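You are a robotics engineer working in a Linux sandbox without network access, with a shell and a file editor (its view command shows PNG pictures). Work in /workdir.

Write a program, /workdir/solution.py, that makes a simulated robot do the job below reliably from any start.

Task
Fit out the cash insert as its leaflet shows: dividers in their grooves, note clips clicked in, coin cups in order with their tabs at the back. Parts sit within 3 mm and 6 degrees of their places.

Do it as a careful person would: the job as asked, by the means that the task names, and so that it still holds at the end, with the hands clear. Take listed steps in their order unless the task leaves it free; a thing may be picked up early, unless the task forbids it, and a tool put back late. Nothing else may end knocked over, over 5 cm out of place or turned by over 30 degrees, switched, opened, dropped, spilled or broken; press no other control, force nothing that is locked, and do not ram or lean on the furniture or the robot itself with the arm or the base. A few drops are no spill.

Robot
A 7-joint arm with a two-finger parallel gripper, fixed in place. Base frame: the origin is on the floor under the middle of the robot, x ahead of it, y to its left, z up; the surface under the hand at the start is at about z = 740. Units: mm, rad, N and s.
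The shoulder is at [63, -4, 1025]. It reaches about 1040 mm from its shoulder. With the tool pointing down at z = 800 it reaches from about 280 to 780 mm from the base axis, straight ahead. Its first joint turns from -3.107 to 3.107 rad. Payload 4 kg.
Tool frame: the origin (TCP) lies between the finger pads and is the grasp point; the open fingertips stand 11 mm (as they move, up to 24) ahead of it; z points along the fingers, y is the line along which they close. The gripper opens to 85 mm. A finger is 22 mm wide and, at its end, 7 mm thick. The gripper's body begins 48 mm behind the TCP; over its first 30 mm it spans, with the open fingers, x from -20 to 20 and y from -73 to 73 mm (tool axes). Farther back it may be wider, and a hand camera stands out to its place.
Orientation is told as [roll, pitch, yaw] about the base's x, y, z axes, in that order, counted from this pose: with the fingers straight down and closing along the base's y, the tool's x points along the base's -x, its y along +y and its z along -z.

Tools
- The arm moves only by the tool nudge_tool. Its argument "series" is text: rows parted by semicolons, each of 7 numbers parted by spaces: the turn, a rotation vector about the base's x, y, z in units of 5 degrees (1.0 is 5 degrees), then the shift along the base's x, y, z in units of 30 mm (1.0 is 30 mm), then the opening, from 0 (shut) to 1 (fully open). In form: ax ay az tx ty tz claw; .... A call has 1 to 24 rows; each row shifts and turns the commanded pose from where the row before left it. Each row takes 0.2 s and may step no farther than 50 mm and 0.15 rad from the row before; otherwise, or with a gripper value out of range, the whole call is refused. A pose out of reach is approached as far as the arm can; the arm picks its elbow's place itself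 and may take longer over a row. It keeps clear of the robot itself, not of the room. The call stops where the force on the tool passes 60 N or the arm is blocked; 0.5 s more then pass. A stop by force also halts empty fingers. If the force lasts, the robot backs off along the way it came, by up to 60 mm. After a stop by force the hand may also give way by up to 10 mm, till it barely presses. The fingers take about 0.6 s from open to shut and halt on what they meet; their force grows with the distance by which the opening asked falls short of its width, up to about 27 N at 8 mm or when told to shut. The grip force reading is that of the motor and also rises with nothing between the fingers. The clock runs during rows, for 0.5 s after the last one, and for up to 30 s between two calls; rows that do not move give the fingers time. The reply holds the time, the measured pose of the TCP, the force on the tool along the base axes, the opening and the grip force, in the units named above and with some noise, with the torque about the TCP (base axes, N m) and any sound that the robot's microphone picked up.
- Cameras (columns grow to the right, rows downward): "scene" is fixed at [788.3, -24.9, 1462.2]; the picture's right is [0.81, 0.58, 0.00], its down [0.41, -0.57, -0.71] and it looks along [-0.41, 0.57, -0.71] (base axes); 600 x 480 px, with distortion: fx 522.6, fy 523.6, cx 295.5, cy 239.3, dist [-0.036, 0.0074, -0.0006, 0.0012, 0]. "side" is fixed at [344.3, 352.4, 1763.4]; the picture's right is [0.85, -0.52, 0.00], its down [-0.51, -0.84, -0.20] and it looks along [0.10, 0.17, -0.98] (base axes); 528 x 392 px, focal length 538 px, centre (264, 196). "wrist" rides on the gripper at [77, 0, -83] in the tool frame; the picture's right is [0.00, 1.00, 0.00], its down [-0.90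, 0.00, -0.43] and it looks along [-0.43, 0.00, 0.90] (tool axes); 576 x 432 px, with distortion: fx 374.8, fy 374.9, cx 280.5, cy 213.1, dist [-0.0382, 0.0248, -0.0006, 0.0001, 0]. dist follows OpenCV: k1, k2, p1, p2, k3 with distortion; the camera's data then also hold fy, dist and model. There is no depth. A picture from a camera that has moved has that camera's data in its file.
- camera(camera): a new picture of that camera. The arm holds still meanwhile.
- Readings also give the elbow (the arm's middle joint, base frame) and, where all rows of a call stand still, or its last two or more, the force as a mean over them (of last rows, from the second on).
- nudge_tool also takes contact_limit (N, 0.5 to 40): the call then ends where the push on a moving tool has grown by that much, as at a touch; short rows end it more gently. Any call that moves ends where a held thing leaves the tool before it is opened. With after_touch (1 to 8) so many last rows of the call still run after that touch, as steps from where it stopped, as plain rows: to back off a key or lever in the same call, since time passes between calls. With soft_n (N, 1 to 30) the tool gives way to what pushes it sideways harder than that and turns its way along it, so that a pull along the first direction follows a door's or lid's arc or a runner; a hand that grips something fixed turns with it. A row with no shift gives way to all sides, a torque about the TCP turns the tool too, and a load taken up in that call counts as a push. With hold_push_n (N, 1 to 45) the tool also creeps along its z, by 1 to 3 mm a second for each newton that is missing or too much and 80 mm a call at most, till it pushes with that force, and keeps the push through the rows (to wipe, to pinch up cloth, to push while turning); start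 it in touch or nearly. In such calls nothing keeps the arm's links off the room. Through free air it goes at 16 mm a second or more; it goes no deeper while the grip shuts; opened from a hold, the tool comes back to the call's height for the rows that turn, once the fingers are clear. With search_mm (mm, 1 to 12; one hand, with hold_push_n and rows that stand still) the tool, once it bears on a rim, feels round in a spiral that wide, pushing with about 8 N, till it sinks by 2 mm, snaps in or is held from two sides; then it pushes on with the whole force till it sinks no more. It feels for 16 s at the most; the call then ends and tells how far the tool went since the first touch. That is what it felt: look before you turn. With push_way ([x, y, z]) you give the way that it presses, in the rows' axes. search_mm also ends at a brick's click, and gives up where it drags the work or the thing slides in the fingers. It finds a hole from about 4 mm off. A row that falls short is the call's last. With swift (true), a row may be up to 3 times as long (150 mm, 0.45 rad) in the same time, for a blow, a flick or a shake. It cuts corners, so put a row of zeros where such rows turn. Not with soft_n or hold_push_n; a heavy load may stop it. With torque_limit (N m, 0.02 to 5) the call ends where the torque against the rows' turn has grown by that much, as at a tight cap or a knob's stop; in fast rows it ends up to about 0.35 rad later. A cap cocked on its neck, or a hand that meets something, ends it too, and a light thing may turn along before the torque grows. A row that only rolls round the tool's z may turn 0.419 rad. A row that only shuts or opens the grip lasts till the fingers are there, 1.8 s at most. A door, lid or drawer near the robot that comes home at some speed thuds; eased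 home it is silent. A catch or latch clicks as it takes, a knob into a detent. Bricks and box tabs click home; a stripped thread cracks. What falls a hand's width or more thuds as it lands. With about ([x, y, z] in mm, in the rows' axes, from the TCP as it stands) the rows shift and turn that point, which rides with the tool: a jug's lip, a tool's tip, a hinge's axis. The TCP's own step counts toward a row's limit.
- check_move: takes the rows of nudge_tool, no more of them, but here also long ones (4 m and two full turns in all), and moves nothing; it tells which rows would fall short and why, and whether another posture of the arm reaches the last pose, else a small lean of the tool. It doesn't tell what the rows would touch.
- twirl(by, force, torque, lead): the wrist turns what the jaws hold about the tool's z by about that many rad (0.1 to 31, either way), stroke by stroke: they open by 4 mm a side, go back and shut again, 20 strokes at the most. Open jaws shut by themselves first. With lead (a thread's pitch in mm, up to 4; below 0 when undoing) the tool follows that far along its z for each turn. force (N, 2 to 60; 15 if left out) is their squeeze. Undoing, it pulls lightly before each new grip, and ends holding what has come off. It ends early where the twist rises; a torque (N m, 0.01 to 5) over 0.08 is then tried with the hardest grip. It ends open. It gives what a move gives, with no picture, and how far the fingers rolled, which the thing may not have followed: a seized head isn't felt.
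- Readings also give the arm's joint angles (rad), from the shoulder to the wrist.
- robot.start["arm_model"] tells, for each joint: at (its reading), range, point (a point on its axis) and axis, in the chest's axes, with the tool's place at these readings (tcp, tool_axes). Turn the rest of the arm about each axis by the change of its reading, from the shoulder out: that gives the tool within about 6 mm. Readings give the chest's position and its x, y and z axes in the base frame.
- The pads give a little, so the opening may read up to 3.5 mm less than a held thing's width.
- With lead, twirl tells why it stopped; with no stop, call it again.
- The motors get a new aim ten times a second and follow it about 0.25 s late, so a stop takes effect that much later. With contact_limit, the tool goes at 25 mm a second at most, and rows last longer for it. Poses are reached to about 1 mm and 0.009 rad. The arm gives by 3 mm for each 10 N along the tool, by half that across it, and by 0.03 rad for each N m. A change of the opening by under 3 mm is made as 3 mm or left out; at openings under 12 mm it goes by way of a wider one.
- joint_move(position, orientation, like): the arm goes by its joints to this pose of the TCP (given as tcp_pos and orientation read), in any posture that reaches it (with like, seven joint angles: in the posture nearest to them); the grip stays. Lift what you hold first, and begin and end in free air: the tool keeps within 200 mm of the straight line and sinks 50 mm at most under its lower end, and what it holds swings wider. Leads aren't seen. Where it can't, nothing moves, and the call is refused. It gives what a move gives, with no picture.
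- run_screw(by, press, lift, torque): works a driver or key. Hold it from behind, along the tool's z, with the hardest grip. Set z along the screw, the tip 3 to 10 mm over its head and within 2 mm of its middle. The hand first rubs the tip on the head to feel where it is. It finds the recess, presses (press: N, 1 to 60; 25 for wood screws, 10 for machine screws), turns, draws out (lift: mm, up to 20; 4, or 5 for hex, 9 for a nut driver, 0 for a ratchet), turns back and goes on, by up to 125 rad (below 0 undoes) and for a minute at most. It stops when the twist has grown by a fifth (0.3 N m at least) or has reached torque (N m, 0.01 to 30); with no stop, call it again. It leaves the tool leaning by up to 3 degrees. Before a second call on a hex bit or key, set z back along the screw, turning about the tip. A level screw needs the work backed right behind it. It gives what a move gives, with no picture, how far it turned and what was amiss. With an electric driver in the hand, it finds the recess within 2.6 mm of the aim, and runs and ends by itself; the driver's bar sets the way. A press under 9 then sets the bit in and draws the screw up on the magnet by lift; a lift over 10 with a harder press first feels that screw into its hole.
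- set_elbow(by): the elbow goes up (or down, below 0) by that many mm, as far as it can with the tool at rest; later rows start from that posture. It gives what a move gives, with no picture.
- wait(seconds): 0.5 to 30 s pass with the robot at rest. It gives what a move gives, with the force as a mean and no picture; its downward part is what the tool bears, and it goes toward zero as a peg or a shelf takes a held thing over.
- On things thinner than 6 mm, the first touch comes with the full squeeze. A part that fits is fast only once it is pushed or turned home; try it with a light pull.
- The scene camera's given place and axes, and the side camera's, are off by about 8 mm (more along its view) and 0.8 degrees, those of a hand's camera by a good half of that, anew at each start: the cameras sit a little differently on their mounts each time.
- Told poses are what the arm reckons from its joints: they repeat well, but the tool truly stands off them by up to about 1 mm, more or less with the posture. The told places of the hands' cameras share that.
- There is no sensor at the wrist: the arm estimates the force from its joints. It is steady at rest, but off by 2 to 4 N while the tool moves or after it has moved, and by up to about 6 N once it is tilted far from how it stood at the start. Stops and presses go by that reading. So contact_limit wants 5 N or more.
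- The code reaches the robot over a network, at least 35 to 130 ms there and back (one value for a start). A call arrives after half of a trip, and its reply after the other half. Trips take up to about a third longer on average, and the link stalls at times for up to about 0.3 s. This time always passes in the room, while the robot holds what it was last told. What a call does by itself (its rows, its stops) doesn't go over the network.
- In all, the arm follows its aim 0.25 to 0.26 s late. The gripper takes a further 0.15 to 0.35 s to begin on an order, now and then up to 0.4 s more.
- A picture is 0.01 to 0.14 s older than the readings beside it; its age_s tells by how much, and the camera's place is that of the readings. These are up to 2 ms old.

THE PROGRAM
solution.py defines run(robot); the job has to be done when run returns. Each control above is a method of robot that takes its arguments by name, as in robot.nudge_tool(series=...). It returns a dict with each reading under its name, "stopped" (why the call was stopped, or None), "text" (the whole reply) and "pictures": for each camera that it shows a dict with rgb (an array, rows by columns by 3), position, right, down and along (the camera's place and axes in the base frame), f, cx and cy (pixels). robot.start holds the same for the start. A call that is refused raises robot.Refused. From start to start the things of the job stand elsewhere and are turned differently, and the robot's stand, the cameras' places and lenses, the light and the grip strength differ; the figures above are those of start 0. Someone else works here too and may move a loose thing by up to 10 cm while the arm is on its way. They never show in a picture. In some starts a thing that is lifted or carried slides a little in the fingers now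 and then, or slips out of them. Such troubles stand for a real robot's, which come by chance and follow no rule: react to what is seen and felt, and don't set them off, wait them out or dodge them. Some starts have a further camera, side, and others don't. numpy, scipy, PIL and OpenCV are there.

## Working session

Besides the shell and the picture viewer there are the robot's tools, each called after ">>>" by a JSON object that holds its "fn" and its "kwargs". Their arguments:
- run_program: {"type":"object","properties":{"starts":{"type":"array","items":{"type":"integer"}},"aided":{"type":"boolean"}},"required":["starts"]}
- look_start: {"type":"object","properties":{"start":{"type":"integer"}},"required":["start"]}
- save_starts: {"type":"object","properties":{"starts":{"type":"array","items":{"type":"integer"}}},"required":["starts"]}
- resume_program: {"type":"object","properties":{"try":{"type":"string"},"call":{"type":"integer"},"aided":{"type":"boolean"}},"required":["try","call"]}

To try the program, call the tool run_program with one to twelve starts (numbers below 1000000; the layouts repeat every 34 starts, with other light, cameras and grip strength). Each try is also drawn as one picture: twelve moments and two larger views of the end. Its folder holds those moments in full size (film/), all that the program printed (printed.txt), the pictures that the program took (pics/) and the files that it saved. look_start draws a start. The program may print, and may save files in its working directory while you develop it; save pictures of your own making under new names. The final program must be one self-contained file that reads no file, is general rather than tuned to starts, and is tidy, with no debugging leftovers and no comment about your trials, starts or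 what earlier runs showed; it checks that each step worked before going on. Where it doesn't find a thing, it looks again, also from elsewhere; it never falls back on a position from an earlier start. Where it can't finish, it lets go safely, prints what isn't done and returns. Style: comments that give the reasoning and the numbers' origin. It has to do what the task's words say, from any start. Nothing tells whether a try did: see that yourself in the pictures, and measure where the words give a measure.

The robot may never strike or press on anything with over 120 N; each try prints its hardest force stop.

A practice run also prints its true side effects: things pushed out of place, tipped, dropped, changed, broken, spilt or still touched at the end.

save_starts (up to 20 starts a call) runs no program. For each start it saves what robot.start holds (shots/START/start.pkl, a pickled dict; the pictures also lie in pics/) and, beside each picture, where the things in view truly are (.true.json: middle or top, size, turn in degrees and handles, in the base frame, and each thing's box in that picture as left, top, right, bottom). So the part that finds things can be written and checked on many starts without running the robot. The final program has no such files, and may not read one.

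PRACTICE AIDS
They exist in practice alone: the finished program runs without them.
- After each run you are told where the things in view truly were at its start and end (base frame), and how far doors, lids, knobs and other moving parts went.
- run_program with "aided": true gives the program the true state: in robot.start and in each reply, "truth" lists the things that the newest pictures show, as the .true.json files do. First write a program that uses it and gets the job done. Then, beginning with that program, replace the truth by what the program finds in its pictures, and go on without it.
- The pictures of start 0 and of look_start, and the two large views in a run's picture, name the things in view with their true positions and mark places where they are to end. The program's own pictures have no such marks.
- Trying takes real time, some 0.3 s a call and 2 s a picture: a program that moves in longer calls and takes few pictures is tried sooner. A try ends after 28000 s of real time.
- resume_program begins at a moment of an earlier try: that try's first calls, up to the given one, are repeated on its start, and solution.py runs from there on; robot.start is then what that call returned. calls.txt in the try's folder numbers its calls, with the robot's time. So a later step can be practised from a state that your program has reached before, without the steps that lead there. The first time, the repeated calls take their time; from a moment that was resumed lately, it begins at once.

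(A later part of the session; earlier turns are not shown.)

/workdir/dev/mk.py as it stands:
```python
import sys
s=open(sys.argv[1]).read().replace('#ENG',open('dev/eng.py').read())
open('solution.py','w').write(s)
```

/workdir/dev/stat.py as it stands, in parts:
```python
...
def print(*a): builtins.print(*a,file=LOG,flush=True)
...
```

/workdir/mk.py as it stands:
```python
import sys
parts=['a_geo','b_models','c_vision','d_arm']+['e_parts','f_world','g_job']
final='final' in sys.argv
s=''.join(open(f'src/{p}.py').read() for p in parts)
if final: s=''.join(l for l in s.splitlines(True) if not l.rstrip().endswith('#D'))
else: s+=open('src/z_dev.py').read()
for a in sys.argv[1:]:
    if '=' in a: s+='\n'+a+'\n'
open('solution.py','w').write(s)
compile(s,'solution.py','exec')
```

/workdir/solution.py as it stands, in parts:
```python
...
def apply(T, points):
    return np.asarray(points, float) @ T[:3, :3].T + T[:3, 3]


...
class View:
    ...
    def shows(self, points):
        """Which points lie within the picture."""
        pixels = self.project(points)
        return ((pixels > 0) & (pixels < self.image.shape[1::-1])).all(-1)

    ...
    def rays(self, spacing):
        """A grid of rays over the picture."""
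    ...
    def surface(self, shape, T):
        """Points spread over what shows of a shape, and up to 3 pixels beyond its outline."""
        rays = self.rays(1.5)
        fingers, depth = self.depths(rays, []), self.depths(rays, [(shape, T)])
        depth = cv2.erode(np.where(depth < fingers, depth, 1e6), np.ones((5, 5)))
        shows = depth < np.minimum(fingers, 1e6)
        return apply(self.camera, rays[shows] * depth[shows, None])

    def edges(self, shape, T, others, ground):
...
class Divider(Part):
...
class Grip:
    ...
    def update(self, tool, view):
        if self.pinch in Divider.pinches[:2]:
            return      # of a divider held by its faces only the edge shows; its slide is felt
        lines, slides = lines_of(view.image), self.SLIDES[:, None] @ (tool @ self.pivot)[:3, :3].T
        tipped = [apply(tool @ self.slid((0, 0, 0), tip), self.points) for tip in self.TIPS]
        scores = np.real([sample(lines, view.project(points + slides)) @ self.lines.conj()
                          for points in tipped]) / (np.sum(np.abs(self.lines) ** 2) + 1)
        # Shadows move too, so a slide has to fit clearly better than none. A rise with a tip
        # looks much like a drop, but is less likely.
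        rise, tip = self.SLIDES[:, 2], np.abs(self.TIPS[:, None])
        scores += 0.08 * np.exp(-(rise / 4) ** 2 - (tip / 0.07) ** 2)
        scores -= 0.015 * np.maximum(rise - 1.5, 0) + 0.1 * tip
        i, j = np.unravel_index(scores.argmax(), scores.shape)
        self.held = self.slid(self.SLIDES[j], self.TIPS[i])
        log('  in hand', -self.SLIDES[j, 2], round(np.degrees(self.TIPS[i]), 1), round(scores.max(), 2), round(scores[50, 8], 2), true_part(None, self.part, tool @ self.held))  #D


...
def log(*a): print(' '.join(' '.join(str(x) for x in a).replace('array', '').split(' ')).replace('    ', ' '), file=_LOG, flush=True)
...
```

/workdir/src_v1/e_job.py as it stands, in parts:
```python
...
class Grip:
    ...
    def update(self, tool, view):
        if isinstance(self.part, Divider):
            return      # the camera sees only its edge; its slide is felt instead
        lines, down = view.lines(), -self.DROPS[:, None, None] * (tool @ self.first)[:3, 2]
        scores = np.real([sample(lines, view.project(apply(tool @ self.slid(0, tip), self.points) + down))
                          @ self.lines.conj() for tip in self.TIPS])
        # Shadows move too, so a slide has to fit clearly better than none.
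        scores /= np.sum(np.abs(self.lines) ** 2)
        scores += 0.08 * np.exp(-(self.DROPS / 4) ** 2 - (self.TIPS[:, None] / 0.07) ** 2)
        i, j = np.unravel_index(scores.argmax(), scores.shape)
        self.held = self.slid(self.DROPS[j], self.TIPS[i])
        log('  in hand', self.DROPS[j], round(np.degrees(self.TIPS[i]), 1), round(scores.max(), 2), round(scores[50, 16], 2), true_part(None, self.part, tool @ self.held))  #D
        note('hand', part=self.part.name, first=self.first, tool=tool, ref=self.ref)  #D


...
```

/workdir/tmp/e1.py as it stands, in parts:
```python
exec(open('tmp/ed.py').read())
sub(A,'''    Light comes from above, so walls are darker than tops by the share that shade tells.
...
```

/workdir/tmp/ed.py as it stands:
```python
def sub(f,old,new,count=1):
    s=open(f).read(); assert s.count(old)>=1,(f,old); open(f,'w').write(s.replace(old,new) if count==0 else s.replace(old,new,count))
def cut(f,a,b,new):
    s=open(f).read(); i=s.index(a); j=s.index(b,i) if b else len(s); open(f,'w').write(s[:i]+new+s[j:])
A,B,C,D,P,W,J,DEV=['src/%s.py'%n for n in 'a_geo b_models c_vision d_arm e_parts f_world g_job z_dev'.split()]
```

```bash
cd /workdir && cat src/f_world.py
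```

```text
# ---------------------------------------------------------------- what is where

class Unfinished(Exception):
    """The job can't go on."""


class World:
    """Finds the insert and the parts with the wrist camera, and keeps track of them."""

    def __init__(self, arm, parts):
        self.arm, self.parts = arm, parts
        self.bench = 740.0      # the stated height; the calibration makes it exact
        self.insert = None
        self.rack = []          # (shape, pose) of the clips' tray, if it has been seen
        self.seated = []        # parts that are home
        self.waiting = []       # (part, pose) of parts that were seen in their trays

    def home(self, part):
        return self.insert @ part.slot

    def fixed(self, but=None):
        """The insert and what is already in it."""
        return [(INSERT, self.insert)] + [(part.shape, self.home(part))
                                          for part in self.seated if part is not but]

    def known(self):
        return self.fixed() + self.rack + [(part.shape, T) for part, T in self.waiting]

    def stages(self, part):
        """Where a part can be put down to be taken anew, in the insert's frame."""
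        if isinstance(part, Clip):
            return [inv(self.insert) @ T @ stage for _, T in self.rack for stage in part.stages]
        return part.stages

    def look_from(self, goal):
        if self.arm.twisted:
            self.arm.unwind()
        self.arm.travel(goal, self.bench + 150)
        return self.arm.look()

    def look_round(self, point, distance):
        """Two pictures of a place, from its left and its right, for its depth.

        They look inward at a slant, so that a cup's tab stands out. Where that is out of reach
        one of them looks outward: between two such, the wrist would turn over.
        """
        arm = self.arm
        arm.opening = 85
        first = arm.viewpoint(point, distance, 0, 0.1, 0.3)
        lean = 0.1 if first[2, 0] < 0.25 else 0.7
        return [self.look_from(T) for T in (first, arm.viewpoint(point, distance, 0, lean, -0.3))]

    def spot_insert(self, view, centre, radius, count):
        """The likeliest poses of the insert in one picture, each with its share of edges."""
        found = search_lines(view, INSERT, RAIL - 5, np.r_[centre[:2], self.bench], radius, count)
        # Its outline is nearly square: only its inner walls tell which side is the back.
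        quarters = [pose(turn([0, 0, k * np.pi / 2])) for k in range(4)]
        fits = [best_fit([view], INSERT, T @ quarters, (20, 20, 10, 0.01, 0.01, 0.1),
                         ground=BENCH, reaches=(14, 8, 4, 2, 2)) for T, _ in found]
        return [(T, share * view.shows(apply(T, INSERT.points)).mean()) for T, share in fits]

    def likely_places(self):
        """Where the fixed cameras see something like the insert; then all round the hand."""
        start = self.arm.robot.start
        hand_at = np.array(start['tcp_pos'])
        guesses = [guess for name, picture in start['pictures'].items() if name != 'wrist'
                   for guess in self.spot_insert(View(picture), hand_at, 700, 4)]
        places = [T[:2, 3] for T, _ in sorted(guesses, key=lambda guess: -guess[1])
                  if 350 < np.linalg.norm(T[:2, 3]) < 850][:3]
        places += [550 * unit((turn([0, 0, angle]) @ hand_at)[:2]) for angle in (0, 0.5, -0.5, 1, -1)]
        return [np.r_[place, self.bench] for place in places]

    def find_insert(self):
        """Finds the insert, and with it the wrist camera's mount and colour balance."""
        arm, places = self.arm, self.likely_places()
        for place in places:
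            view = self.look_from(arm.viewpoint(place, 450))
            T, share = surest(self.spot_insert(view, place, 350, 3))
            log('spot', place, round(share, 2))  #D
            if share < 0.5:
                continue
            T = level(T, self.bench)
            views = [view] + [self.look_from(arm.viewpoint(apply(T, INSERT.middle), 300, spin, 0.1))
                              for spin in (1.2, -1.2)]
            mount, T = calibrate(views, T)
            shares = [fit([view], INSERT, T, [1e-4] * 6, ground=BENCH, reaches=[2])[1]
                      for view in views]
            log('calib', mount[:3, 3], np.degrees(turn_vector(mount[:3, :3])), show(T), np.array(shares))  #D
            if min(shares) > 0.6:
                rail = apply(T, [[(x, y, RAIL) for x in range(-130, 130, 3) for y in (104, 122)]])
                seen = [cv2.remap(view.image, np.float32(view.project(rail)), None, cv2.INTER_LINEAR,
                                  borderMode=cv2.BORDER_REPLICATE)[0] for view in views]
                arm.mount, arm.gain = mount, DARK / np.median(np.vstack(seen), axis=0)
                self.insert, self.bench = T, T[2, 3]
                save(mount=arm.mount, gain=arm.gain, insert=self.insert)  #D
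                return
        raise Unfinished('the insert was not found')

    def follow_insert(self, views, others=()):
        """Keeps the insert's pose up to date; tells if it is still about where it was."""
        T, share = fit(views, INSERT, self.insert, (3, 3, 0.3, 1e-3, 1e-3, 0.015),
                       self.fixed()[1:] + list(others), BENCH, (10, 4, 2, 2))
        log('  insert', round(share, 2), (inv(self.insert) @ T)[:3, 3])  #D
        if share > 0.45:
            self.insert = T
        return share > 0.45

    def refind_insert(self):
        """Looks at the whole insert again, which someone may have moved."""
        place = self.insert[:3, 3]
        for roll in (0, 0.2, -0.2):
            view = self.look_from(self.arm.viewpoint(place, 430, roll=roll))
            near = fit([view], INSERT, self.insert, (10, 10, 0.3, 1e-3, 1e-3, 0.05),
                       self.fixed()[1:], BENCH, (14, 8, 4, 2, 2))
            T, share = surest([near] + self.spot_insert(view, place, 350, 3))
            log('  REFIND', round(near[1], 2), round(share, 2), show(inv(self.insert) @ T))  #D
            if share > 0.4:
                self.insert = level(T, self.bench)
                self.follow_insert([view])
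                return
        raise Unfinished('the insert was lost from sight')

    def beside_insert(self, by, beyond):
        """A place on the bench, to the right of the insert and beyond it as the robot sees it."""
        place = self.insert[:3, 3]
        return place + turn([0, 0, self.arm.outward(place)]) @ (by, beyond, 0)

    def survey(self, beyond=0):
        """Looks for waiting parts on both sides of the insert, at each place in two pictures."""
        self.arm.opening = 85
        views = [self.look_from(self.arm.viewpoint(self.beside_insert(by, beyond), 430))
                 for by in (-350, -170, 170, 350)]
        kinds = {part.kind: part for part in self.parts if part not in self.seated}
        self.waiting = [(part, T) for part in kinds.values()
                        for T in self.sight(part, views, self.insert[:3, 3], 560)]
        # The nearest go first, so that none is carried over the others.
        self.waiting.sort(key=lambda item: apart(item[1], self.insert)[0])
        # The tray only matters as a thing in the hand's way. Its clips stand 40 mm apart.
        clips = [level(T, self.bench) for part, T in self.waiting if isinstance(part, Clip)]
        starts = [T @ pose(t=(x, 0, 0)) for T in clips[:1] for x in (-60, -20, 20, 60)]
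        T, share = best_fit(views, RACK, starts, (3, 3, 0.1, 1e-3, 1e-3, 0.02), self.fixed(), BENCH)
        log('  rack', round(share, 2), clips and show(T))  #D
        if share > 0.4:
            self.rack = [(RACK, T)]
        log('SURVEY' if self.seated else 'survey', [part.kind[:3] for part, T in self.waiting])  #D

    def sight(self, part, views, centre, radius):
        """Poses of parts of this kind that stand as in their tray, the surest first."""
        found = []
        for paint in part.paints:
            maps = [view.unexplained(paint, self.fixed())[0] for view in views]
            for T, score in search_colour(views, maps, part.body, *part.standing,
                                          np.r_[centre[:2], self.bench], radius, 3 * part.alike + 1):
                T, share = best_fit(views, part.shape, T @ part.twins, (4, 6, 0.1, 1e-3, 1e-3, 0.06),
                                    self.fixed())
                log('  sight', part.kind, show(T), round(score, 2), round(share, 2))  #D
                if share > part.sure and share + score > part.likely:
                    found.append((share + score, T))
        # None stands in the insert, whose front wall looks like a divider's edge. One that shares
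        # its place with a surer one is the same, like a clip turned about its roller.
        taken = [(INSERT, self.insert)]
        for _, T in sorted(found, key=lambda item: -item[0]):
            points = apply(T, part.shape.points)
            if all(np.mean(shape.distance(apply(inv(F), points)) < 3) < 0.1 for shape, F in taken):
                taken.append((part.shape, T))
        loose = part.alike - sum(other.kind == part.kind for other in self.seated)
        return [T for _, T in taken[1:1 + loose]]

    def trace(self, part, place, distances=(280, 240)):
        """The pose of a part that lies near place in whatever way, or None.

        In doubt it looks again from nearer, straight at what seemed most like the part.
        """
        for distance in distances:
            place = np.r_[place[:2], self.bench]
            views = self.look_round(place + 20 * Z, distance)
            views.append(self.look_from(self.arm.viewpoint(place + 20 * Z, distance, 0.9, 0.2)))
            note('trace', part=part.name, place=place, fixed=[p.name for p in self.seated], insert=self.insert, waiting=[(p.name, T) for p, T in self.waiting], rack=[T for _, T in self.rack])  #D
            T, sure = lying_pose(views, part, self.known(), place)
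            if sure:
                return T
            place = part.middle(T)
        return None

    def next_waiting(self, part):
        return next((item for item in self.waiting if item[0].kind == part.kind), None)

    def find(self, part):
        """The pose of a loose part of this kind, or None."""
        for beyond in (0, 60, -60):
            if beyond:
                self.survey(beyond)
            while item := self.next_waiting(part):
                self.waiting = [other for other in self.waiting if other is not item]
                place = part.middle(item[1])
                found = self.sight(part, self.look_round(place, 260), place, 150)
                T = min(found, key=lambda F: apart(F, item[1])[0]) if found else self.trace(part, place)
                if T is not None:
                    self.waiting = [other for other in self.waiting if apart(other[1], T)[0] > 25]
                    return T
                log('NOT SEEN')  #D
        # None stands in its tray, so the bench is searched closely, piece by piece.
        log('SWEEP')  #D
        for by, beyond in ((by, beyond) for beyond in (60, -100) for by in (0, 200, -200, 380, -380)):
            T = self.trace(part, self.beside_insert(by, beyond), [280])
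            if T is not None:
                return T
        return None

    def is_home(self, part, T):
        """Within the 3 mm and 6 degrees allowed. Heights are seen less well, but a part that
        isn't down lies higher by 8 mm at least."""
        x, y, z = part.middle(T) - part.middle(self.home(part))
        angle = min(apart(self.home(part), F)[1] for F in T @ part.symmetries)
        return np.hypot(x, y) < 3 and abs(z) < 5 and angle < 0.1

    def seen_home(self, part, views):
        # A cup looks much the same with its tab at the front, so it is fitted both ways round.
        starts = self.home(part) @ part.twins if isinstance(part, Cup) else [self.home(part)]
        T, share = best_fit(views, part.shape, starts, (2, 2, 3, 0.05, 0.03, 0.03),
                            self.fixed(but=part), DARK)
        log('  home?', part.name, round(share, 2), show(inv(self.home(part)) @ T), true_part(self, part, T))  #D
        return share > 0.35 and self.is_home(part, T)

    def inspect(self, part):
        """Looks closely whether the part is in its slot; in doubt, the insert is found anew."""
        for again in (False, True):
            if again:
                self.refind_insert()
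            views = self.look_round(part.middle(self.home(part)), 240)
            followed = self.follow_insert(views, [(part.shape, self.home(part))])
            if (followed or again) and self.seen_home(part, views):
                return True
        return False

    def inspect_all(self):
        """Looks whether the seated parts are all still home; a doubtful one gets a close look."""
        views = self.look_round(apply(self.insert, INSERT.middle), 360)
        self.follow_insert(views)
        for part in [part for part in self.seated if not self.seen_home(part, views)]:
            self.seated.remove(part)
            if self.inspect(part):
                self.seated.append(part)


def lying_pose(views, part, scene, place):
    """Fits the part from each pose whose outline suits the views; the best, and if it is sure."""
    middle, rng = pose(t=part.shape.middle), np.random.default_rng(0)

    def attempt(T, score):
        T, share = fit(views, part.shape, T, (3, 3, 3, 0.1, 0.1, 0.1), scene, frame=T @ middle)
        # Nothing lies in the bench or hovers over it. A cup's outline is much the same upside
        # down; in doubt it is taken to be upright.
        lowest = apply(T, part.shape.corners)[:, 2].min() - place[2]
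        amiss = 0.05 * max(0, -2 - lowest, lowest - 58)
        return share + score - amiss + 0.08 * T[2, 2] * isinstance(part, Cup), T, score, share

    outlines = Tumble(views, part.paints[0], part.outline, scene, place).poses(30)
    tried = [attempt(T, score) for T, score in outlines]
    for size in (2, 2, 1, 1):
        # A fit may stick at the wrong side of a thin wall, so the best are shaken and fitted anew.
        for _, T, score, _ in sorted(tried, key=lambda item: -item[0])[:8]:
            shake = nudge(size * rng.normal(size=6) * (1.5, 1.5, 1.5, 0.06, 0.06, 0.06))
            tried.append(attempt(T @ middle @ shake @ inv(middle), score))
    merit, T, score, share = max(tried, key=lambda item: item[0])
    log('TRACE', round(merit, 2), round(score, 2), show(T), true_part(None, part, T))  #D
    # Share and score each go up to 1; a thing that merely has the colour gets some 0.35 of each.
    # Free to turn any way, a shape meets more edges by chance than a standing one.
    return T, merit > 0.8 and score > 0.15 and share > part.sure + 0.13
```

```bash
cd /workdir && cat src/g_job.py src/z_dev.py
```

```text
# ---------------------------------------------------------------- the job

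class Planner:
    """Chooses how a part is taken, and where to."""

    def __init__(self, world):
        self.world, self.arm = world, world.arm
        self.failed = []        # poses of the tool at which a grasp came to nothing

    def effort(self, tool):
        """How awkward a pose of the tool is: tilted, turned round, or one that failed before."""
        tilt = np.arccos(-tool[2, 2])
        if tilt > 1.05 or not (self.arm.reaches(tool) and self.arm.reaches(raised(tool, 80))):
            return np.inf
        failures = sum(apart(tool, F)[0] < 12 and abs(tool[:3, 1] @ F[:3, 1]) > 0.9
                       and tool[:3, 2] @ F[:3, 2] > 0.98 for F in self.failed)
        return tilt ** 2 + 0.1 * abs(self.arm.spin(tool)) + failures

    def room(self, points, scene):
        """How far each point stays from the bench and the things of the scene."""
        return np.min([points[:, 2] - self.world.bench]
                      + [shape.distance(apply(inv(T), points)) for shape, T in scene], axis=0)

    def best_move(self, part, T, slots):
        """The least awkward move from T to one of the slots with room for the hand at both ends."""
        insert, scene, options = self.world.insert, self.world.known(), []
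        for rank, pinch in enumerate(part.pinches):
            for start, lean, side in product(T @ part.symmetries, pinch.leans, (0, np.pi)):
                G = pinch.grasp(lean, side)
                # The camera is best on the upper side of the hand, and behind the part.
                effort = 0.4 * rank ** 0.5 + 0.1 * (lean < 0) + 0.03 * side + self.effort(start @ G)
                options += [(effort + self.effort(insert @ slot @ G), Move(start, pinch, G, slot))
                            for slot in slots if effort < np.inf]
        for effort, move in sorted(options, key=lambda option: option[0]):
            points, ends = apply(move.grasp, move.pinch.hand), (move.start, insert @ move.slot)
            if effort < np.inf and part.shape.distance(points).min() > 0.5 and all(
                    self.room(apply(end, points), scene).min() > 0.5 for end in ends):
                return move
        return None

    def plan(self, part, T):
        """The first move of the way home with the fewest stops at stages, or None."""
        slots, others = [part.slot], self.world.stages(part)
        while slots:
            move = self.best_move(part, T, slots)
            if move is not None:
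                return move
            onward = [self.best_move(part, self.world.insert @ stage, slots) for stage in others]
            slots = [stage for stage, move in zip(others, onward) if move]
            others = [stage for stage, move in zip(others, onward) if not move]
        return None

    def poke(self, point):
        """A pose of the shut hand with the lower edge of its leaning tips at point."""
        turns = [hand(self.arm.outward(point), lean) for lean in LEANS if lean > 0]
        return min((pose(R, point - R @ (-11, 0, fingertip(0))) for R in turns), key=self.effort)

    def way_out(self, part, T):
        """The level direction in which a part has most room."""
        points, scene = apply(T, part.shape.points), self.world.known()
        return max((turn([0, 0, k * np.pi / 6]) @ X for k in range(12)), key=lambda way: sum(
            np.minimum(self.room(points + by * way + 5 * Z, scene), 15).sum() for by in (10, 20, 30)))


class Job:
    def __init__(self, robot, parts):
        self.arm = Arm(robot)
        self.world = World(self.arm, parts)
        self.planner = Planner(self.world)

    def holding(self, pinch):
        """The pads give, so the opening may read up to 3.5 mm under the part's width."""
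        return max(1.2, pinch.width - 4) < self.arm.width < pinch.width + 3

    def approach(self, part, T):
        """Goes over the part with open fingers and looks again; gives the move, or None."""
        arm, world = self.arm, self.world
        for _ in range(3):
            move = self.planner.plan(part, T)
            if move is None:
                log('NO PLAN')  #D
                return None
            T, over = move.start, withdrawn(move.start @ move.grasp, 45)
            log('  plan', part.pinches.index(move.pinch), 'home' if move.slot is part.slot else show(move.slot), 'tilts', np.arccos(-np.array([over[2, 2], (world.insert @ move.slot @ move.grasp)[2, 2]])))  #D
            height = world.bench + 150 if apart(arm.tool, over)[0] > 70 else 0
            if not arm.travel(over, height, opening=move.pinch.opening):
                self.planner.failed.append(T @ move.grasp)
                return None
            seen, share = fit([arm.look()], part.shape, T, (4, 4, 0.1, 2e-3, 2e-3, 0.04), world.fixed(),
                              reaches=(14, 6, 3, 2, 2), frame=pose(t=T[:3, 3]))
            log('  approach', show(seen), round(share, 2), (inv(T) @ seen)[:3, 3], true_part(None, part, seen))  #D
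            if share < 0.35:
                self.planner.failed.append(T @ move.grasp)
                return None
            # Two looks have to agree, as someone may be moving the part.
            distance, angle = apart(T, seen)
            if distance < 2.5 and angle < 0.08:
                return move._replace(start=seen)
            T = seen
        return None

    def pick(self, part, T):
        """Takes the part seen at T; gives the grip, or None."""
        arm, move = self.arm, self.approach(part, T)
        if move is None:
            return None
        goal, arm.heard = move.start @ move.grasp, ''
        arm.move(withdrawn(goal, 35), rest=0)
        arm.move(goal, step=8, contact_limit=10, rest=0)
        if apart(arm.tool, goal)[0] < 3:
            arm.move(opening=0)
            if self.holding(move.pinch):
                # The jaws draw the part to their middle and line it up with their faces;
                # the rest of the arm's miss remains.
                miss = inv(goal) @ arm.tool
                miss = nudge(np.r_[miss[:3, 3], turn_vector(miss[:3, :3])] * (1, 0, 1, 0, 1, 0))
                return Grip(part, move, inv(move.grasp @ miss), arm.tool, arm.look())
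        self.planner.failed.append(goal)
        self.let_go(move.pinch.opening)
        return None

    def let_go(self, opening):
        self.arm.move(opening=opening)
        self.arm.move(withdrawn(self.arm.tool, 30), step=10, rest=0)
        self.arm.rise(50, rest=0)

    def aim(self, grip, x=0, y=0, z=0):
        """The tool's pose that holds the part this far off its slot."""
        return self.world.insert @ shifted(grip.slot, grip.aside + (x, y, z)) @ inv(grip.held)

    def carry(self, grip):
        """Lifts the part and takes it over its slot; tells if it is still held."""
        arm, goal = self.arm, self.aim(grip)
        corners = apply(grip.held, grip.part.shape.corners)
        # A part that has to be turned upright may swing down by its whole length.
        hang = (np.linalg.norm(corners, axis=1).max() if arm.tool[2, :3] @ goal[2, :3] < 0.98
                else -(corners @ goal[2, :3]).min())
        # Nothing on the way stands higher than 58 mm; the rest is room for a slide.
        height = self.world.bench + 58 + hang + 2 * grip.pinch.depth
        arm.move(withdrawn(arm.tool, 25), step=8, rest=0)
        if self.holding(grip.pinch):
            arm.rise(max(0, height - arm.tool[2, 3]), step=20, rest=0)
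        if self.holding(grip.pinch):
            arm.travel(raised(goal, height - goal[2, 3]), height, step=35)
        return self.holding(grip.pinch)

    def lower(self, goal, step=4, limit=10):
        """Goes toward goal until something is touched; gives how far above goal that is."""
        self.arm.move(goal, step=step, contact_limit=limit, rest=0)
        return self.arm.tool[2, 3] - goal[2, 3]

    def hover(self, grip):
        """Holds the part just over its slot, with a last look at both."""
        arm, world, part = self.arm, self.world, grip.part
        for look in range(4):
            view = arm.look()
            grip.update(arm.tool, view)
            # Over the rail few of the insert's edges show; in doubt the whole is looked at.
            followed = world.follow_insert([view], [(part.shape, arm.tool @ grip.held)])
            if not followed and look == 0 and grip.slot is part.slot:
                arm.rise(50)
                world.refind_insert()
                arm.travel(self.aim(grip, z=part.hover + 25), world.bench + 150)
            elif apart(arm.tool, self.aim(grip, z=part.hover))[0] > 12:
                self.lower(self.aim(grip, z=part.hover), step=8)
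                arm.move()
            else:
                break

    def seat_divider(self, grip):
        # The grooves leave only 0.65 mm at each end, so the ends go in one by one, each with
        # the room of both. First, 2 mm clear of the rail, it is set on the ribs beside the
        # grooves, 26.3 mm over the floor: that levels it and tells how far it has slid.
        self.arm.move(self.aim(grip, 4.5, -2, grip.part.hover - 8), rest=0)
        slide = self.lower(self.aim(grip, 4.5, -2, 26.3 - 8)) - 8
        grip.held = grip.held @ pose(t=(0, 0, -slide))
        log('  slide', round(slide, 1), true_part(None, grip.part, self.arm.tool @ grip.held))  #D
        self.arm.move(self.aim(grip, 4.5, -2, 29.5), self.aim(grip, 0, -2, 29.5), step=3, rest=0)
        for y, z in ((0.6, 29.5), (0.6, 21), (0, 19)):
            if self.lower(self.aim(grip, 0, y, z)) > 3:
                return False
        return self.lower(self.aim(grip, z=-10)) < 13.5

    def seat_clip(self, grip):
        arm = self.arm
        arm.move(self.aim(grip, z=15), rest=0)
        # The peg slides in freely but for its last 2 mm.
        if self.lower(self.aim(grip), step=2, limit=7) > 4.5:
            arm.move(rest=3, hold_push_n=18, search_mm=4, push_way=[0, 0, -1])
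            log('  search', arm.now.get('the tool went since the first touch'))  #D
        # The click takes 14 to 20 N, for which the arm and the pads give by some 12 mm.
        for force in (20, 27):
            if 'snap' not in arm.heard:
                self.lower(raised(arm.tool, -30), step=2, limit=force)
        if arm.now['wrist_force'][2] > 8:
            arm.rise(0.5 * arm.now['wrist_force'][2], step=4)
        return 'snap' in arm.heard or self.held_home(grip)

    def seat_cup(self, grip):
        # Its bay leaves 1.3 mm at each end. Hanging from its tab, a cup swings to the back
        # if at all, so it is aimed to the front by half of that.
        self.arm.move(self.aim(grip, 0, -0.6, 38), rest=0)
        self.lower(self.aim(grip, 0, -0.6, -4))
        return self.held_home(grip)

    def held_home(self, grip):
        """A part that meets a wall tips in the fingers with hardly any force, so it is looked at."""
        grip.update(self.arm.tool, self.arm.look())
        return self.world.is_home(grip.part, self.arm.tool @ grip.held)

    def set_down(self, grip):
        """Sets the part on a stage. One on its end comes down clear of its wall, then up to it."""
        clear = -8 * unit(grip.slot[:2, 1]) if grip.slot[2, 1] > 0.9 else (0, 0)
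        self.arm.move(self.aim(grip, *clear, grip.part.hover - 4), rest=0)
        self.lower(self.aim(grip, *clear, 4), step=6)
        self.lower(self.aim(grip, z=4))
        self.lower(self.aim(grip, z=-4), step=2, limit=7)
        return True

    def place(self, grip):
        """Puts the held part into its slot, or as far in as it goes."""
        arm, part = self.arm, grip.part
        seats = {Divider: self.seat_divider, Clip: self.seat_clip, Cup: self.seat_cup}
        seat = seats[type(part)] if grip.slot is part.slot else self.set_down
        # What is seen may be off by a millimetre, so each new attempt is aimed a little aside.
        for attempt, aside in enumerate([(0, 0), (0, -1), (0, 1), (0.7, -0.5), (-0.7, -0.5)]):
            grip.aside[:2] = aside
            if attempt:
                log('  BLOCKED', show(inv(self.world.home(part)) @ arm.tool @ grip.held))  #D
                arm.rise(self.aim(grip, z=part.hover + 8)[2, 3] - arm.tool[2, 3], step=8)
            self.hover(grip)
            if not self.holding(grip.pinch) or seat(grip):
                break

    def poke(self, point, force):
        """Presses on a point with the shut fingertips, as a thumb would; tells if they met it."""
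        touch = self.planner.poke(point)
        return (self.arm.travel(raised(touch, 45), self.world.bench + 140, opening=0)
                and self.lower(raised(touch, 15), step=8) < 3
                and self.lower(raised(touch, -30), step=2, limit=force) > 10)

    def drag(self, part, T):
        """Draws a part that the fingers can't get round toward open space."""
        log('DRAG')  #D
        if self.poke(apply(T, part.pinches[0].frame[:3, 3]), 6):
            goal = shifted(self.arm.tool, 30 * self.planner.way_out(part, T))
            self.arm.move(goal, step=4, hold_push_n=8, push_way=[0, 0, -1])
        self.arm.rise(60, step=20)

    def secure(self, part):
        """A clip in its socket that hasn't clicked is pressed; tells if the part is still home."""
        for force in (24, 30, 36):
            if isinstance(part, Clip) and 'snap' not in self.arm.heard:
                log('  PRESS')  #D
                self.poke(apply(self.world.home(part), (0, 1, part.shape.high[2])), force)
                self.arm.rise(60, step=20)
                if not self.world.inspect(part):
                    return False
        return True

    def transfer(self, part, T):
        """One try with the part at T; gives where it is afterwards, and if that is its slot."""
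        if self.planner.plan(part, T) is None:
            self.drag(part, T)
            return part.middle(T), False
        grip = self.pick(part, T)
        if grip is None:
            log('MISSED')  #D
            return part.middle(T), False
        dev_drop(self, grip)  #D
        carried = self.carry(grip)
        if carried:
            self.place(grip)
        else:  #D
            log('DROPPED')  #D
        place = part.middle(self.arm.tool @ grip.held)
        self.let_go(grip.pinch.opening)
        return place, carried and grip.slot is part.slot and self.world.inspect(part)

    def install(self, part):
        """Brings a part home, taking it up again from wherever a try leaves it."""
        world, place = self.world, None
        self.arm.heard = ''
        for attempt in range(10):
            log('==' if not attempt else 'AGAIN', part.name)  #D
            # Now and then it starts afresh, lest it keep going after the wrong thing.
            T = world.trace(part, place) if attempt % 5 else None
            if T is not None and world.next_waiting(part) and self.planner.plan(part, T) is None:
                # Its like may be what is in the way, so they are taken first.
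                log('LATER')  #D
                world.waiting.append((part, T))
                T = None
            if T is None:
                T = world.find(part)
            if T is None:
                return
            place, home = (part.middle(T), True) if world.is_home(part, T) else self.transfer(part, T)
            if home and self.secure(part):
                world.seated.append(part)
                return

    def work(self):
        world = self.world
        world.find_insert()
        world.survey()
        for _ in range(2):
            for part in world.parts:
                if part not in world.seated:
                    self.install(part)
            world.inspect_all()
            if len(world.seated) == len(world.parts):
                break

    def stand_down(self):
        """Sets down whatever the fingers hold, and takes the hand clear."""
        arm = self.arm
        if arm.opening == 0 and arm.width > 1.2:
            self.lower(raised(arm.tool, self.world.bench - arm.tool[2, 3]), step=8, limit=7)
            self.let_go(min(85, arm.width + 12))
        arm.rise(max(0, self.world.bench + 200 - arm.tool[2, 3]))


def run(robot):
    parts = [kind(number) for kind, count in ((Divider, 3), (Clip, 4), (Cup, 5))
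             for number in range(count)]
    job = Job(robot, parts)
    try:
        job.work()
    except (Unfinished, robot.Refused) as reason:
        print('Stopped:', reason)
        job.stand_down()
    missing = [part.name for part in parts if part not in job.world.seated]
    print('Not in place: ' + ', '.join(missing) if missing else 'The insert is fitted out.')


# ---- development wrapper
import pickle, time, traceback
np.set_printoptions(suppress=True, linewidth=220, precision=2, legacy='1.25')
_LOG = None; _REC = []; _SAVED = {}
_NAMES = ('spare cash insert', 'note divider', 'note clip', 'coin cup')
def log(*a): print(' '.join(' '.join(str(x) for x in a).replace('array', '').split(' ')).replace('    ', ' '), file=_LOG, flush=True)
def note(tag, **k): _SAVED.setdefault(tag, []).append(dict(k, n=len(_REC) - 1))
def save(**k): _SAVED.update(k)
def show(T): return '%s %s' % (T[:3, 3].round(1), Rotation.from_matrix(T[:3, :3]).as_euler('xyz', degrees=True).round(1))
def true_part(job, part, T):
    tr = [t for t in _REC[-1][2].get('truth', []) if t['name'] in _NAMES and t['name'].split()[-1] in part.name]
    if not tr: return ''
    m = apply(T, part.shape.middle); t = min(tr, key=lambda t: np.linalg.norm(m - t['centre']))
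    return 'TRUE %s tilt %s z %s' % (((t['centre'] - m) @ T[:3, :3]).round(1), t['tilt'], t['centre'][2])
true_in_hand = true_part
DROP = 0.0
_rng = None
DROPS = 1; EARLY = 0.25; ONLY = ''; KINDS = 'divider clip cup'
_dropped = {}
def dev_drop(job, grip):
    global _rng
    world = job.world
    if _rng is None: _rng = np.random.default_rng(int(abs(world.insert[0, 3] * 1000)))
    part, arm = grip.part, job.arm
    if _dropped.get(part.name, 0) >= DROPS or not any(k in part.name for k in KINDS.split()): return
    if ONLY and part.name[-1] not in ONLY: return
    _dropped[part.name] = _dropped.get(part.name, 0) + 1
    if _rng.random() >= DROP: return
    w = grip.pinch.width
    if _rng.random() < EARLY:
        h = _rng.uniform(25, 70); arm.rise(h, step=8, rest=0); arm.rise(15, step=8, opening=w + 5); what = 'early %.0f' % h
    else:
        f = _rng.uniform(0.05, 1); T = world.home(part)
        over = raised(T, world.bench + 58 + 2 * grip.pinch.depth - part.shape.low[2] - T[2, 3]) @ inv(grip.held)
        arm.rise(over[2, 3] - arm.tool[2, 3], step=20); A = arm.tool.copy()
        n = int(max(apart(A, over)[0] / 35, apart(A, over)[1] / 0.14)) + 1; k = int(f * n)
        d = np.r_[turn_vector(over[:3, :3] @ A[:3, :3].T) / np.radians(5), (over - A)[:3, 3] / 30] / n
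        rows = [np.r_[d, 0 if i < k - 1 else (w + 6) / 85] for i in range(min(n, k + 3, 22))] + [np.r_[np.zeros(6), (w + 6) / 85]] * 2
        arm.now = job.arm.robot.nudge_tool(series='; '.join(' '.join('%.4f' % v for v in r) for r in rows)); what = 'carry %.2f' % f
    arm.move(opening=w + 6, rest=2)
    log('LETFALL', what)
class _Proxy:
    def __init__(s, r): s.r = r; s.start = r.start; s.Refused = r.Refused; s.n = 0; _REC.append(('start', {}, r.start))
    def __getattr__(s, name):
        def call(**k):
            s.n += 1
            try: out = getattr(s.r, name)(**k)
            except s.Refused as e:
                log('   REFUSED', name, e); _REC.append((name, k, None)); raise
            keep = dict(out)
            if name != 'camera': keep.pop('pictures', None)
            _REC.append((name, k, keep))
            if name != 'camera':
                o = {a: b for a, b in k.items() if a != 'series'}
                log('   #%d t%.0f' % (s.n, out['clock']), out['tcp_pos'], 'F', out['wrist_force'], 'w', out['grip_width'], out['grip_force'], o or '', (out['stopped'] or '')[:230], out.get('heard', ''))
            else: log('   #%d pic' % s.n)
            return out
        return call
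_run = run
SKIP = ''
_install = Job.install
Job.install = lambda job, part: None if any(k in part.name for k in SKIP.split()) else _install(job, part)
def run(robot):
    global _LOG
    _LOG = open('log.txt', 'w'); t0 = time.process_time()
    try: _run(_Proxy(robot))
    except Exception:
        log(traceback.format_exc()); print(traceback.format_exc()[-600:])
    finally:
        log('cpu', time.process_time() - t0)
        if type(robot).__name__ != 'Replay': pickle.dump((_REC, _SAVED), open('log.pkl', 'wb'))
```

```bash
cd /workdir && cp -r src src_v5 && cat > tmp/e100.py <<'EOF'
exec(open('tmp/ed.py').read())
sub(C, '''        return apply(self.camera, rays[shows] * depth[shows, None])
''', '''        # OpenCV samples fewer than 32767 points at a time.
        return apply(self.camera, rays[shows] * depth[shows, None])[::shows.sum() // 30000 + 1]
''')
sub(J, '''    except (Unfinished, robot.Refused) as reason:
        print('Stopped:', reason)
''', '''    except Exception as reason:     # whatever the reason, nothing is to stay in the hand
        log(traceback.format_exc())  #D
        print('Stopped:', reason)
''')
sub(P, '''        if self.pinch in Divider.pinches[:2]:
            return      # of a divider held by its faces only the edge shows; its slide is felt
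''', '''        if isinstance(self.part, Divider):
            return      # too little shows of a plain sheet; its slide is felt instead
''')
EOF
python3 tmp/e100.py && python3 mk.py final && python3 tmp/unused.py; awk 'length>100{print FILENAME": "FNR": "length}' solution.py; grep -n "remap" solution.py; wc -l solution.py
```

```text
undefined set()
solution.py: 230: 102
solution.py: 262: 102
solution.py: 290: 103
solution.py: 558: 103
solution.py: 586: 101
solution.py: 613: 101
solution.py: 784: 101
solution.py: 805: 113
solution.py: 904: 103
solution.py: 1057: 102
solution.py: 1076: 101
solution.py: 1133: 101
solution.py: 1134: 101
solution.py: 1175: 104
solution.py: 1180: 102
solution.py: 1307: 102
solution.py: 1332: 104
solution.py: 1447: 101
solution.py: 1528: 102
386:            profile += cv2.remap(self.image, at.astype(np.float32), None, cv2.INTER_CUBIC,
413:    both = cv2.remap(np.dstack([lines.real, lines.imag]), at, None, cv2.INTER_LINEAR)
529:    laid = cv2.remap(view.image, np.float32(view.project(ground + (0, 0, height))), None,
553:        [cv2.remap(picture, np.float32(view.project(ground + (0, 0, z))), None, cv2.INTER_LINEAR,
588:        value, depth = (cv2.remap(picture, at, None, cv2.INTER_NEAREST, borderValue=np.nan).ravel()
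1076:                seen = [cv2.remap(view.image, np.float32(view.project(rail)), None, cv2.INTER_LINEAR,
1564 solution.py
```

```bash
cd /workdir && cat tmp/lib.py tmp/drops.py tmp/sum2.py; ls runs | tail -8; ls runs/024* | head; df -h /workdir | tail -1
```

```text
import sys,pickle,json,time,os,glob
for f in ['a_geo','b_models','c_vision','d_arm','e_parts','f_world','g_job']: exec(compile(open(f'src/{f}.py').read(),f,'exec'))
np.set_printoptions(suppress=True,linewidth=220,precision=2,legacy='1.25')
NAMES=('spare cash insert','note divider','note clip','coin cup')
def log(*a): print(*a)
def save(**k): pass
def note(*a,**k): pass
def true_part(*a): return ''
PARTS={p.name:p for p in [kind(n) for kind,c in ((Divider,3),(Clip,4),(Cup,5)) for n in range(c)]}
def show(T): return '%s %s' % (T[:3, 3].round(1), Rotation.from_matrix(T[:3, :3]).as_euler('xyz', degrees=True).round(1))
def tool_of(r): return pose(Rotation.from_euler('xyz',r['orientation']).as_matrix()@np.diag([-1.,1,-1]),r['tcp_pos'])
def load(run,raw=False,only=None):
    rec,sv=pickle.load(open(f'runs/{run}/log.pkl','rb')); V={}; now=rec[0][2]
    for n,(name,k,out) in enumerate(rec):
        if name=='camera' and 'wrist' in out['pictures']:
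            if only is not None and n not in only: continue
            a=() if raw or 'mount' not in sv else (sv['mount'],sv['gain'])
            v=View(out['pictures']['wrist'],*a,fingers=[(finger_mask(now['grip_width']),tool_of(now))])
            v.tool=tool_of(now); v.w=now['grip_width']; v.truth=[t for t in out.get('truth',[]) if t['name'] in NAMES]; V[n]=v
        elif name!='camera' and out: now=out
    return V,sv,rec
def sheet(ims,cols,out):
    ims=list(ims)
    while len(ims)%cols: ims.append(np.zeros_like(ims[0]))
    cv2.imwrite(out,np.vstack([np.hstack(ims[i:i+cols]) for i in range(0,len(ims),cols)]))
def overlay(v,items,others=(),scale=2,ground=TRAY,gamma=0.8):
    im=(255*np.clip(cv2.resize(v.image,None,fx=scale,fy=scale,interpolation=cv2.INTER_CUBIC)/255.,0,1)**gamma).astype(np.uint8)[...,::-1].copy()
    for shape,T in items:
        P,pull,firm,where=v.measure(shape,T,list(others),ground,2)
        if not len(P): continue
        o,w=pair(np.zeros((len(P),6)),firm,where,2,np.ones(6))
        for p,x in zip(v.project(P),w):
            c=(0,255,0) if x>0.5 else (0,200,255) if x>0.2 else (0,0,255)
            cv2.circle(im,tuple(np.round(((p+0.5)*scale-0.5)*16).astype(int)),16,c,-1,cv2.LINE_AA,4)
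    return im
def load_pics(run):
    V=[]
    for f in sorted(glob.glob(f'runs/{run}/pics/*_wrist.png'))[1:]:
        p=json.load(open(f[:-3]+'json')); p['rgb']=cv2.imread(f)[...,::-1].copy(); v=View(p)
        C=pose(np.array([[0,1,0],[-0.9027,0,-0.4302],[-0.4302,0,0.9027]]).T,(77,0,-83))
        v.tool=v.camera@inv(C); v.fingers=[(finger_mask(85),v.tool)]; V.append(v)
    return V
def true0(s):
    L=[t for n in ('scene','side','wrist') for t in json.load(open(f'shots/{s%34}/pics/000_{n}.true.json'))['things'] if t['name'] in NAMES]
    out=[]
    for t in L:
        if all(t['centre']!=o['centre'] for o in out): out.append(t)
    return out
import sys,re,glob,numpy as np
from scipy.spatial.transform import Rotation
for r in sys.argv[2:]:
  for d in sorted(glob.glob(f'runs/{r}_start*')):
    L=open(d+'/log.txt').read().splitlines(); cur=None; ev=[]; out=[]
    def flush():
        if cur and sys.argv[1] in cur and len(ev)>2: print(d[5:],cur,'|',' '.join(ev)[:1500])
    for l in L:
        if l.startswith('== '): flush(); cur=l[3:].split(' [')[0]; ev=[]
        if m:=re.match(r'TRACE (\S+) (\S+) \[(.*?)\] \[(.*?)\]( TRUE \[(.*?)\])?',l):
            R=Rotation.from_euler('xyz',np.array(m[4].split(),float),degrees=True).as_matrix()
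            e=np.linalg.norm(np.array(m[6].split(),float)) if m[6] else 0
            ev.append(f'T({m[1]} up={np.round(R[2],1).tolist()} z{float(m[3].split()[2])-740:.0f} e{e:.0f})'.replace(', ',',').replace('0.','.'))
        elif m:=re.match(r' *plan (\d+) (home)?',l): ev.append('p'+m[1]+('h' if m[2] else 's'))
        elif m:=re.match(r' *home\? .*? (\d\.\d+) ',l): ev.append('H'+m[1])
        elif m:=re.match(r' *(LETFALL \w+ \S+|[A-Z]{4,})',l):
            if m[1] not in('AGAIN','DROPPED'): ev.append(m[1].replace('LETFALL ',''))
    flush()
import sys,re,glob
for d in sorted(glob.glob(f'runs/{sys.argv[1]}_start*'),key=lambda d:int(d.split('start')[1])):
    L=open(d+'/log.txt').read().splitlines(); cur=''; ev=[]; snaps=0; thuds=0; fmax=0
    for l in L:
        m=re.match(r' *(in hand|slide) (\S+)( \S+)?',l)
        if m and (abs(float(m[2]))>1.6 or m[1]!='slide' and abs(float(m[3]))>1.6): ev.append(f'{cur}: {m[1]} {m[2]} {m[3]}')
        if l.startswith('=='): cur=l[3:].split(' [')[0].replace('coin ','').replace('note ','')
        m=re.match(r' *([A-Z]{4,}.*|fell short|joint_move ref|Traceback)',l)
        if m: ev.append(f'{cur}: {m.group(1)[:50]}')
        snaps+='snap' in l; thuds+='thud' in l
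        if m:=re.search(r' F \[(.*?)\]',l): fmax=max(fmax,sum(float(x)**2 for x in m[1].split(','))**.5)
    print(d.split('_')[1],'snaps',snaps,'thuds',thuds,'F',round(fmax),L[-1][:9],'|','; '.join(ev))
023_start1
023_start16
023_start3
023_start8
024_start1
024_start16
024_start3
024_start8
runs/024_start1:
calls.txt
film
film.png
log.pkl
log.txt
pics
printed.txt
solution.py

/dev/vda        252G   13G   69G  16% /
```

```bash
cd /workdir && awk 'length>100{print FNR": "$0}' solution.py
```

```text
230: CUP_BODY = Shape([box((-24, 24), (-35, 35), (0, 30), DARK), box((-17, 17), (32, 35), (30, 50), DARK)])
262:         box((-20, 20), (-50, 50), (-78, -48), HIDDEN), box((-45, 45), (-45, 45), (-160, -78), HIDDEN),
290:                          y * g + p1 * (r + 2 * y * y) + 2 * p2 * x * y], -1) * self.focal + self.centre
558:         outside = [body.distance(apply(inv(T), patch.reshape(-1, 3) + (0, 0, z))) > 1 for z in heights]
586:         Q = apply(inv(view.camera), self.corner + self.CELL * np.indices(self.SIZE).reshape(3, -1).T)
613:         cells = np.unravel_index(rng.choice(chance.size, throws, p=chance / chance.sum()), self.SIZE)
784:         """Goes to goal at this height or above, unwinding if it falls short; tells if it arrived."""
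805:             R = turn([0, 0, self.outward(point)]) @ turn([0, roll, 0]) @ turn([further, 0, 0]) @ hand(spin, lean)
904:         Pinch((4 * side, -78.3, -25.5), 4, 7, 14, turn([0.3, 0, 0]) @ Z, side * X) for side in (-1, 1)]
1057:         places += [550 * unit((turn([0, 0, angle]) @ hand_at)[:2]) for angle in (0, 0.5, -0.5, 1, -1)]
1076:                 seen = [cv2.remap(view.image, np.float32(view.project(rail)), None, cv2.INTER_LINEAR,
1133:                                           np.r_[centre[:2], self.bench], radius, 3 * part.alike + 1):
1134:                 T, share = best_fit(views, part.shape, T @ part.twins, (4, 6, 0.1, 1e-3, 1e-3, 0.06),
1175:                 T = min(found, key=lambda F: apart(F, item[1])[0]) if found else self.trace(part, place)
1180:         for by, beyond in ((by, beyond) for beyond in (60, -100) for by in (0, 200, -200, 380, -380)):
1307:             np.minimum(self.room(points + by * way + 5 * Z, scene), 15).sum() for by in (10, 20, 30)))
1332:             seen, share = fit([arm.look()], part.shape, T, (4, 4, 0.1, 2e-3, 2e-3, 0.04), world.fixed(),
1447:         """A part that meets a wall tips in the fingers with hardly any force, so it is looked at."""
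1528:             place, home = (part.middle(T), True) if world.is_home(part, T) else self.transfer(part, T)
```

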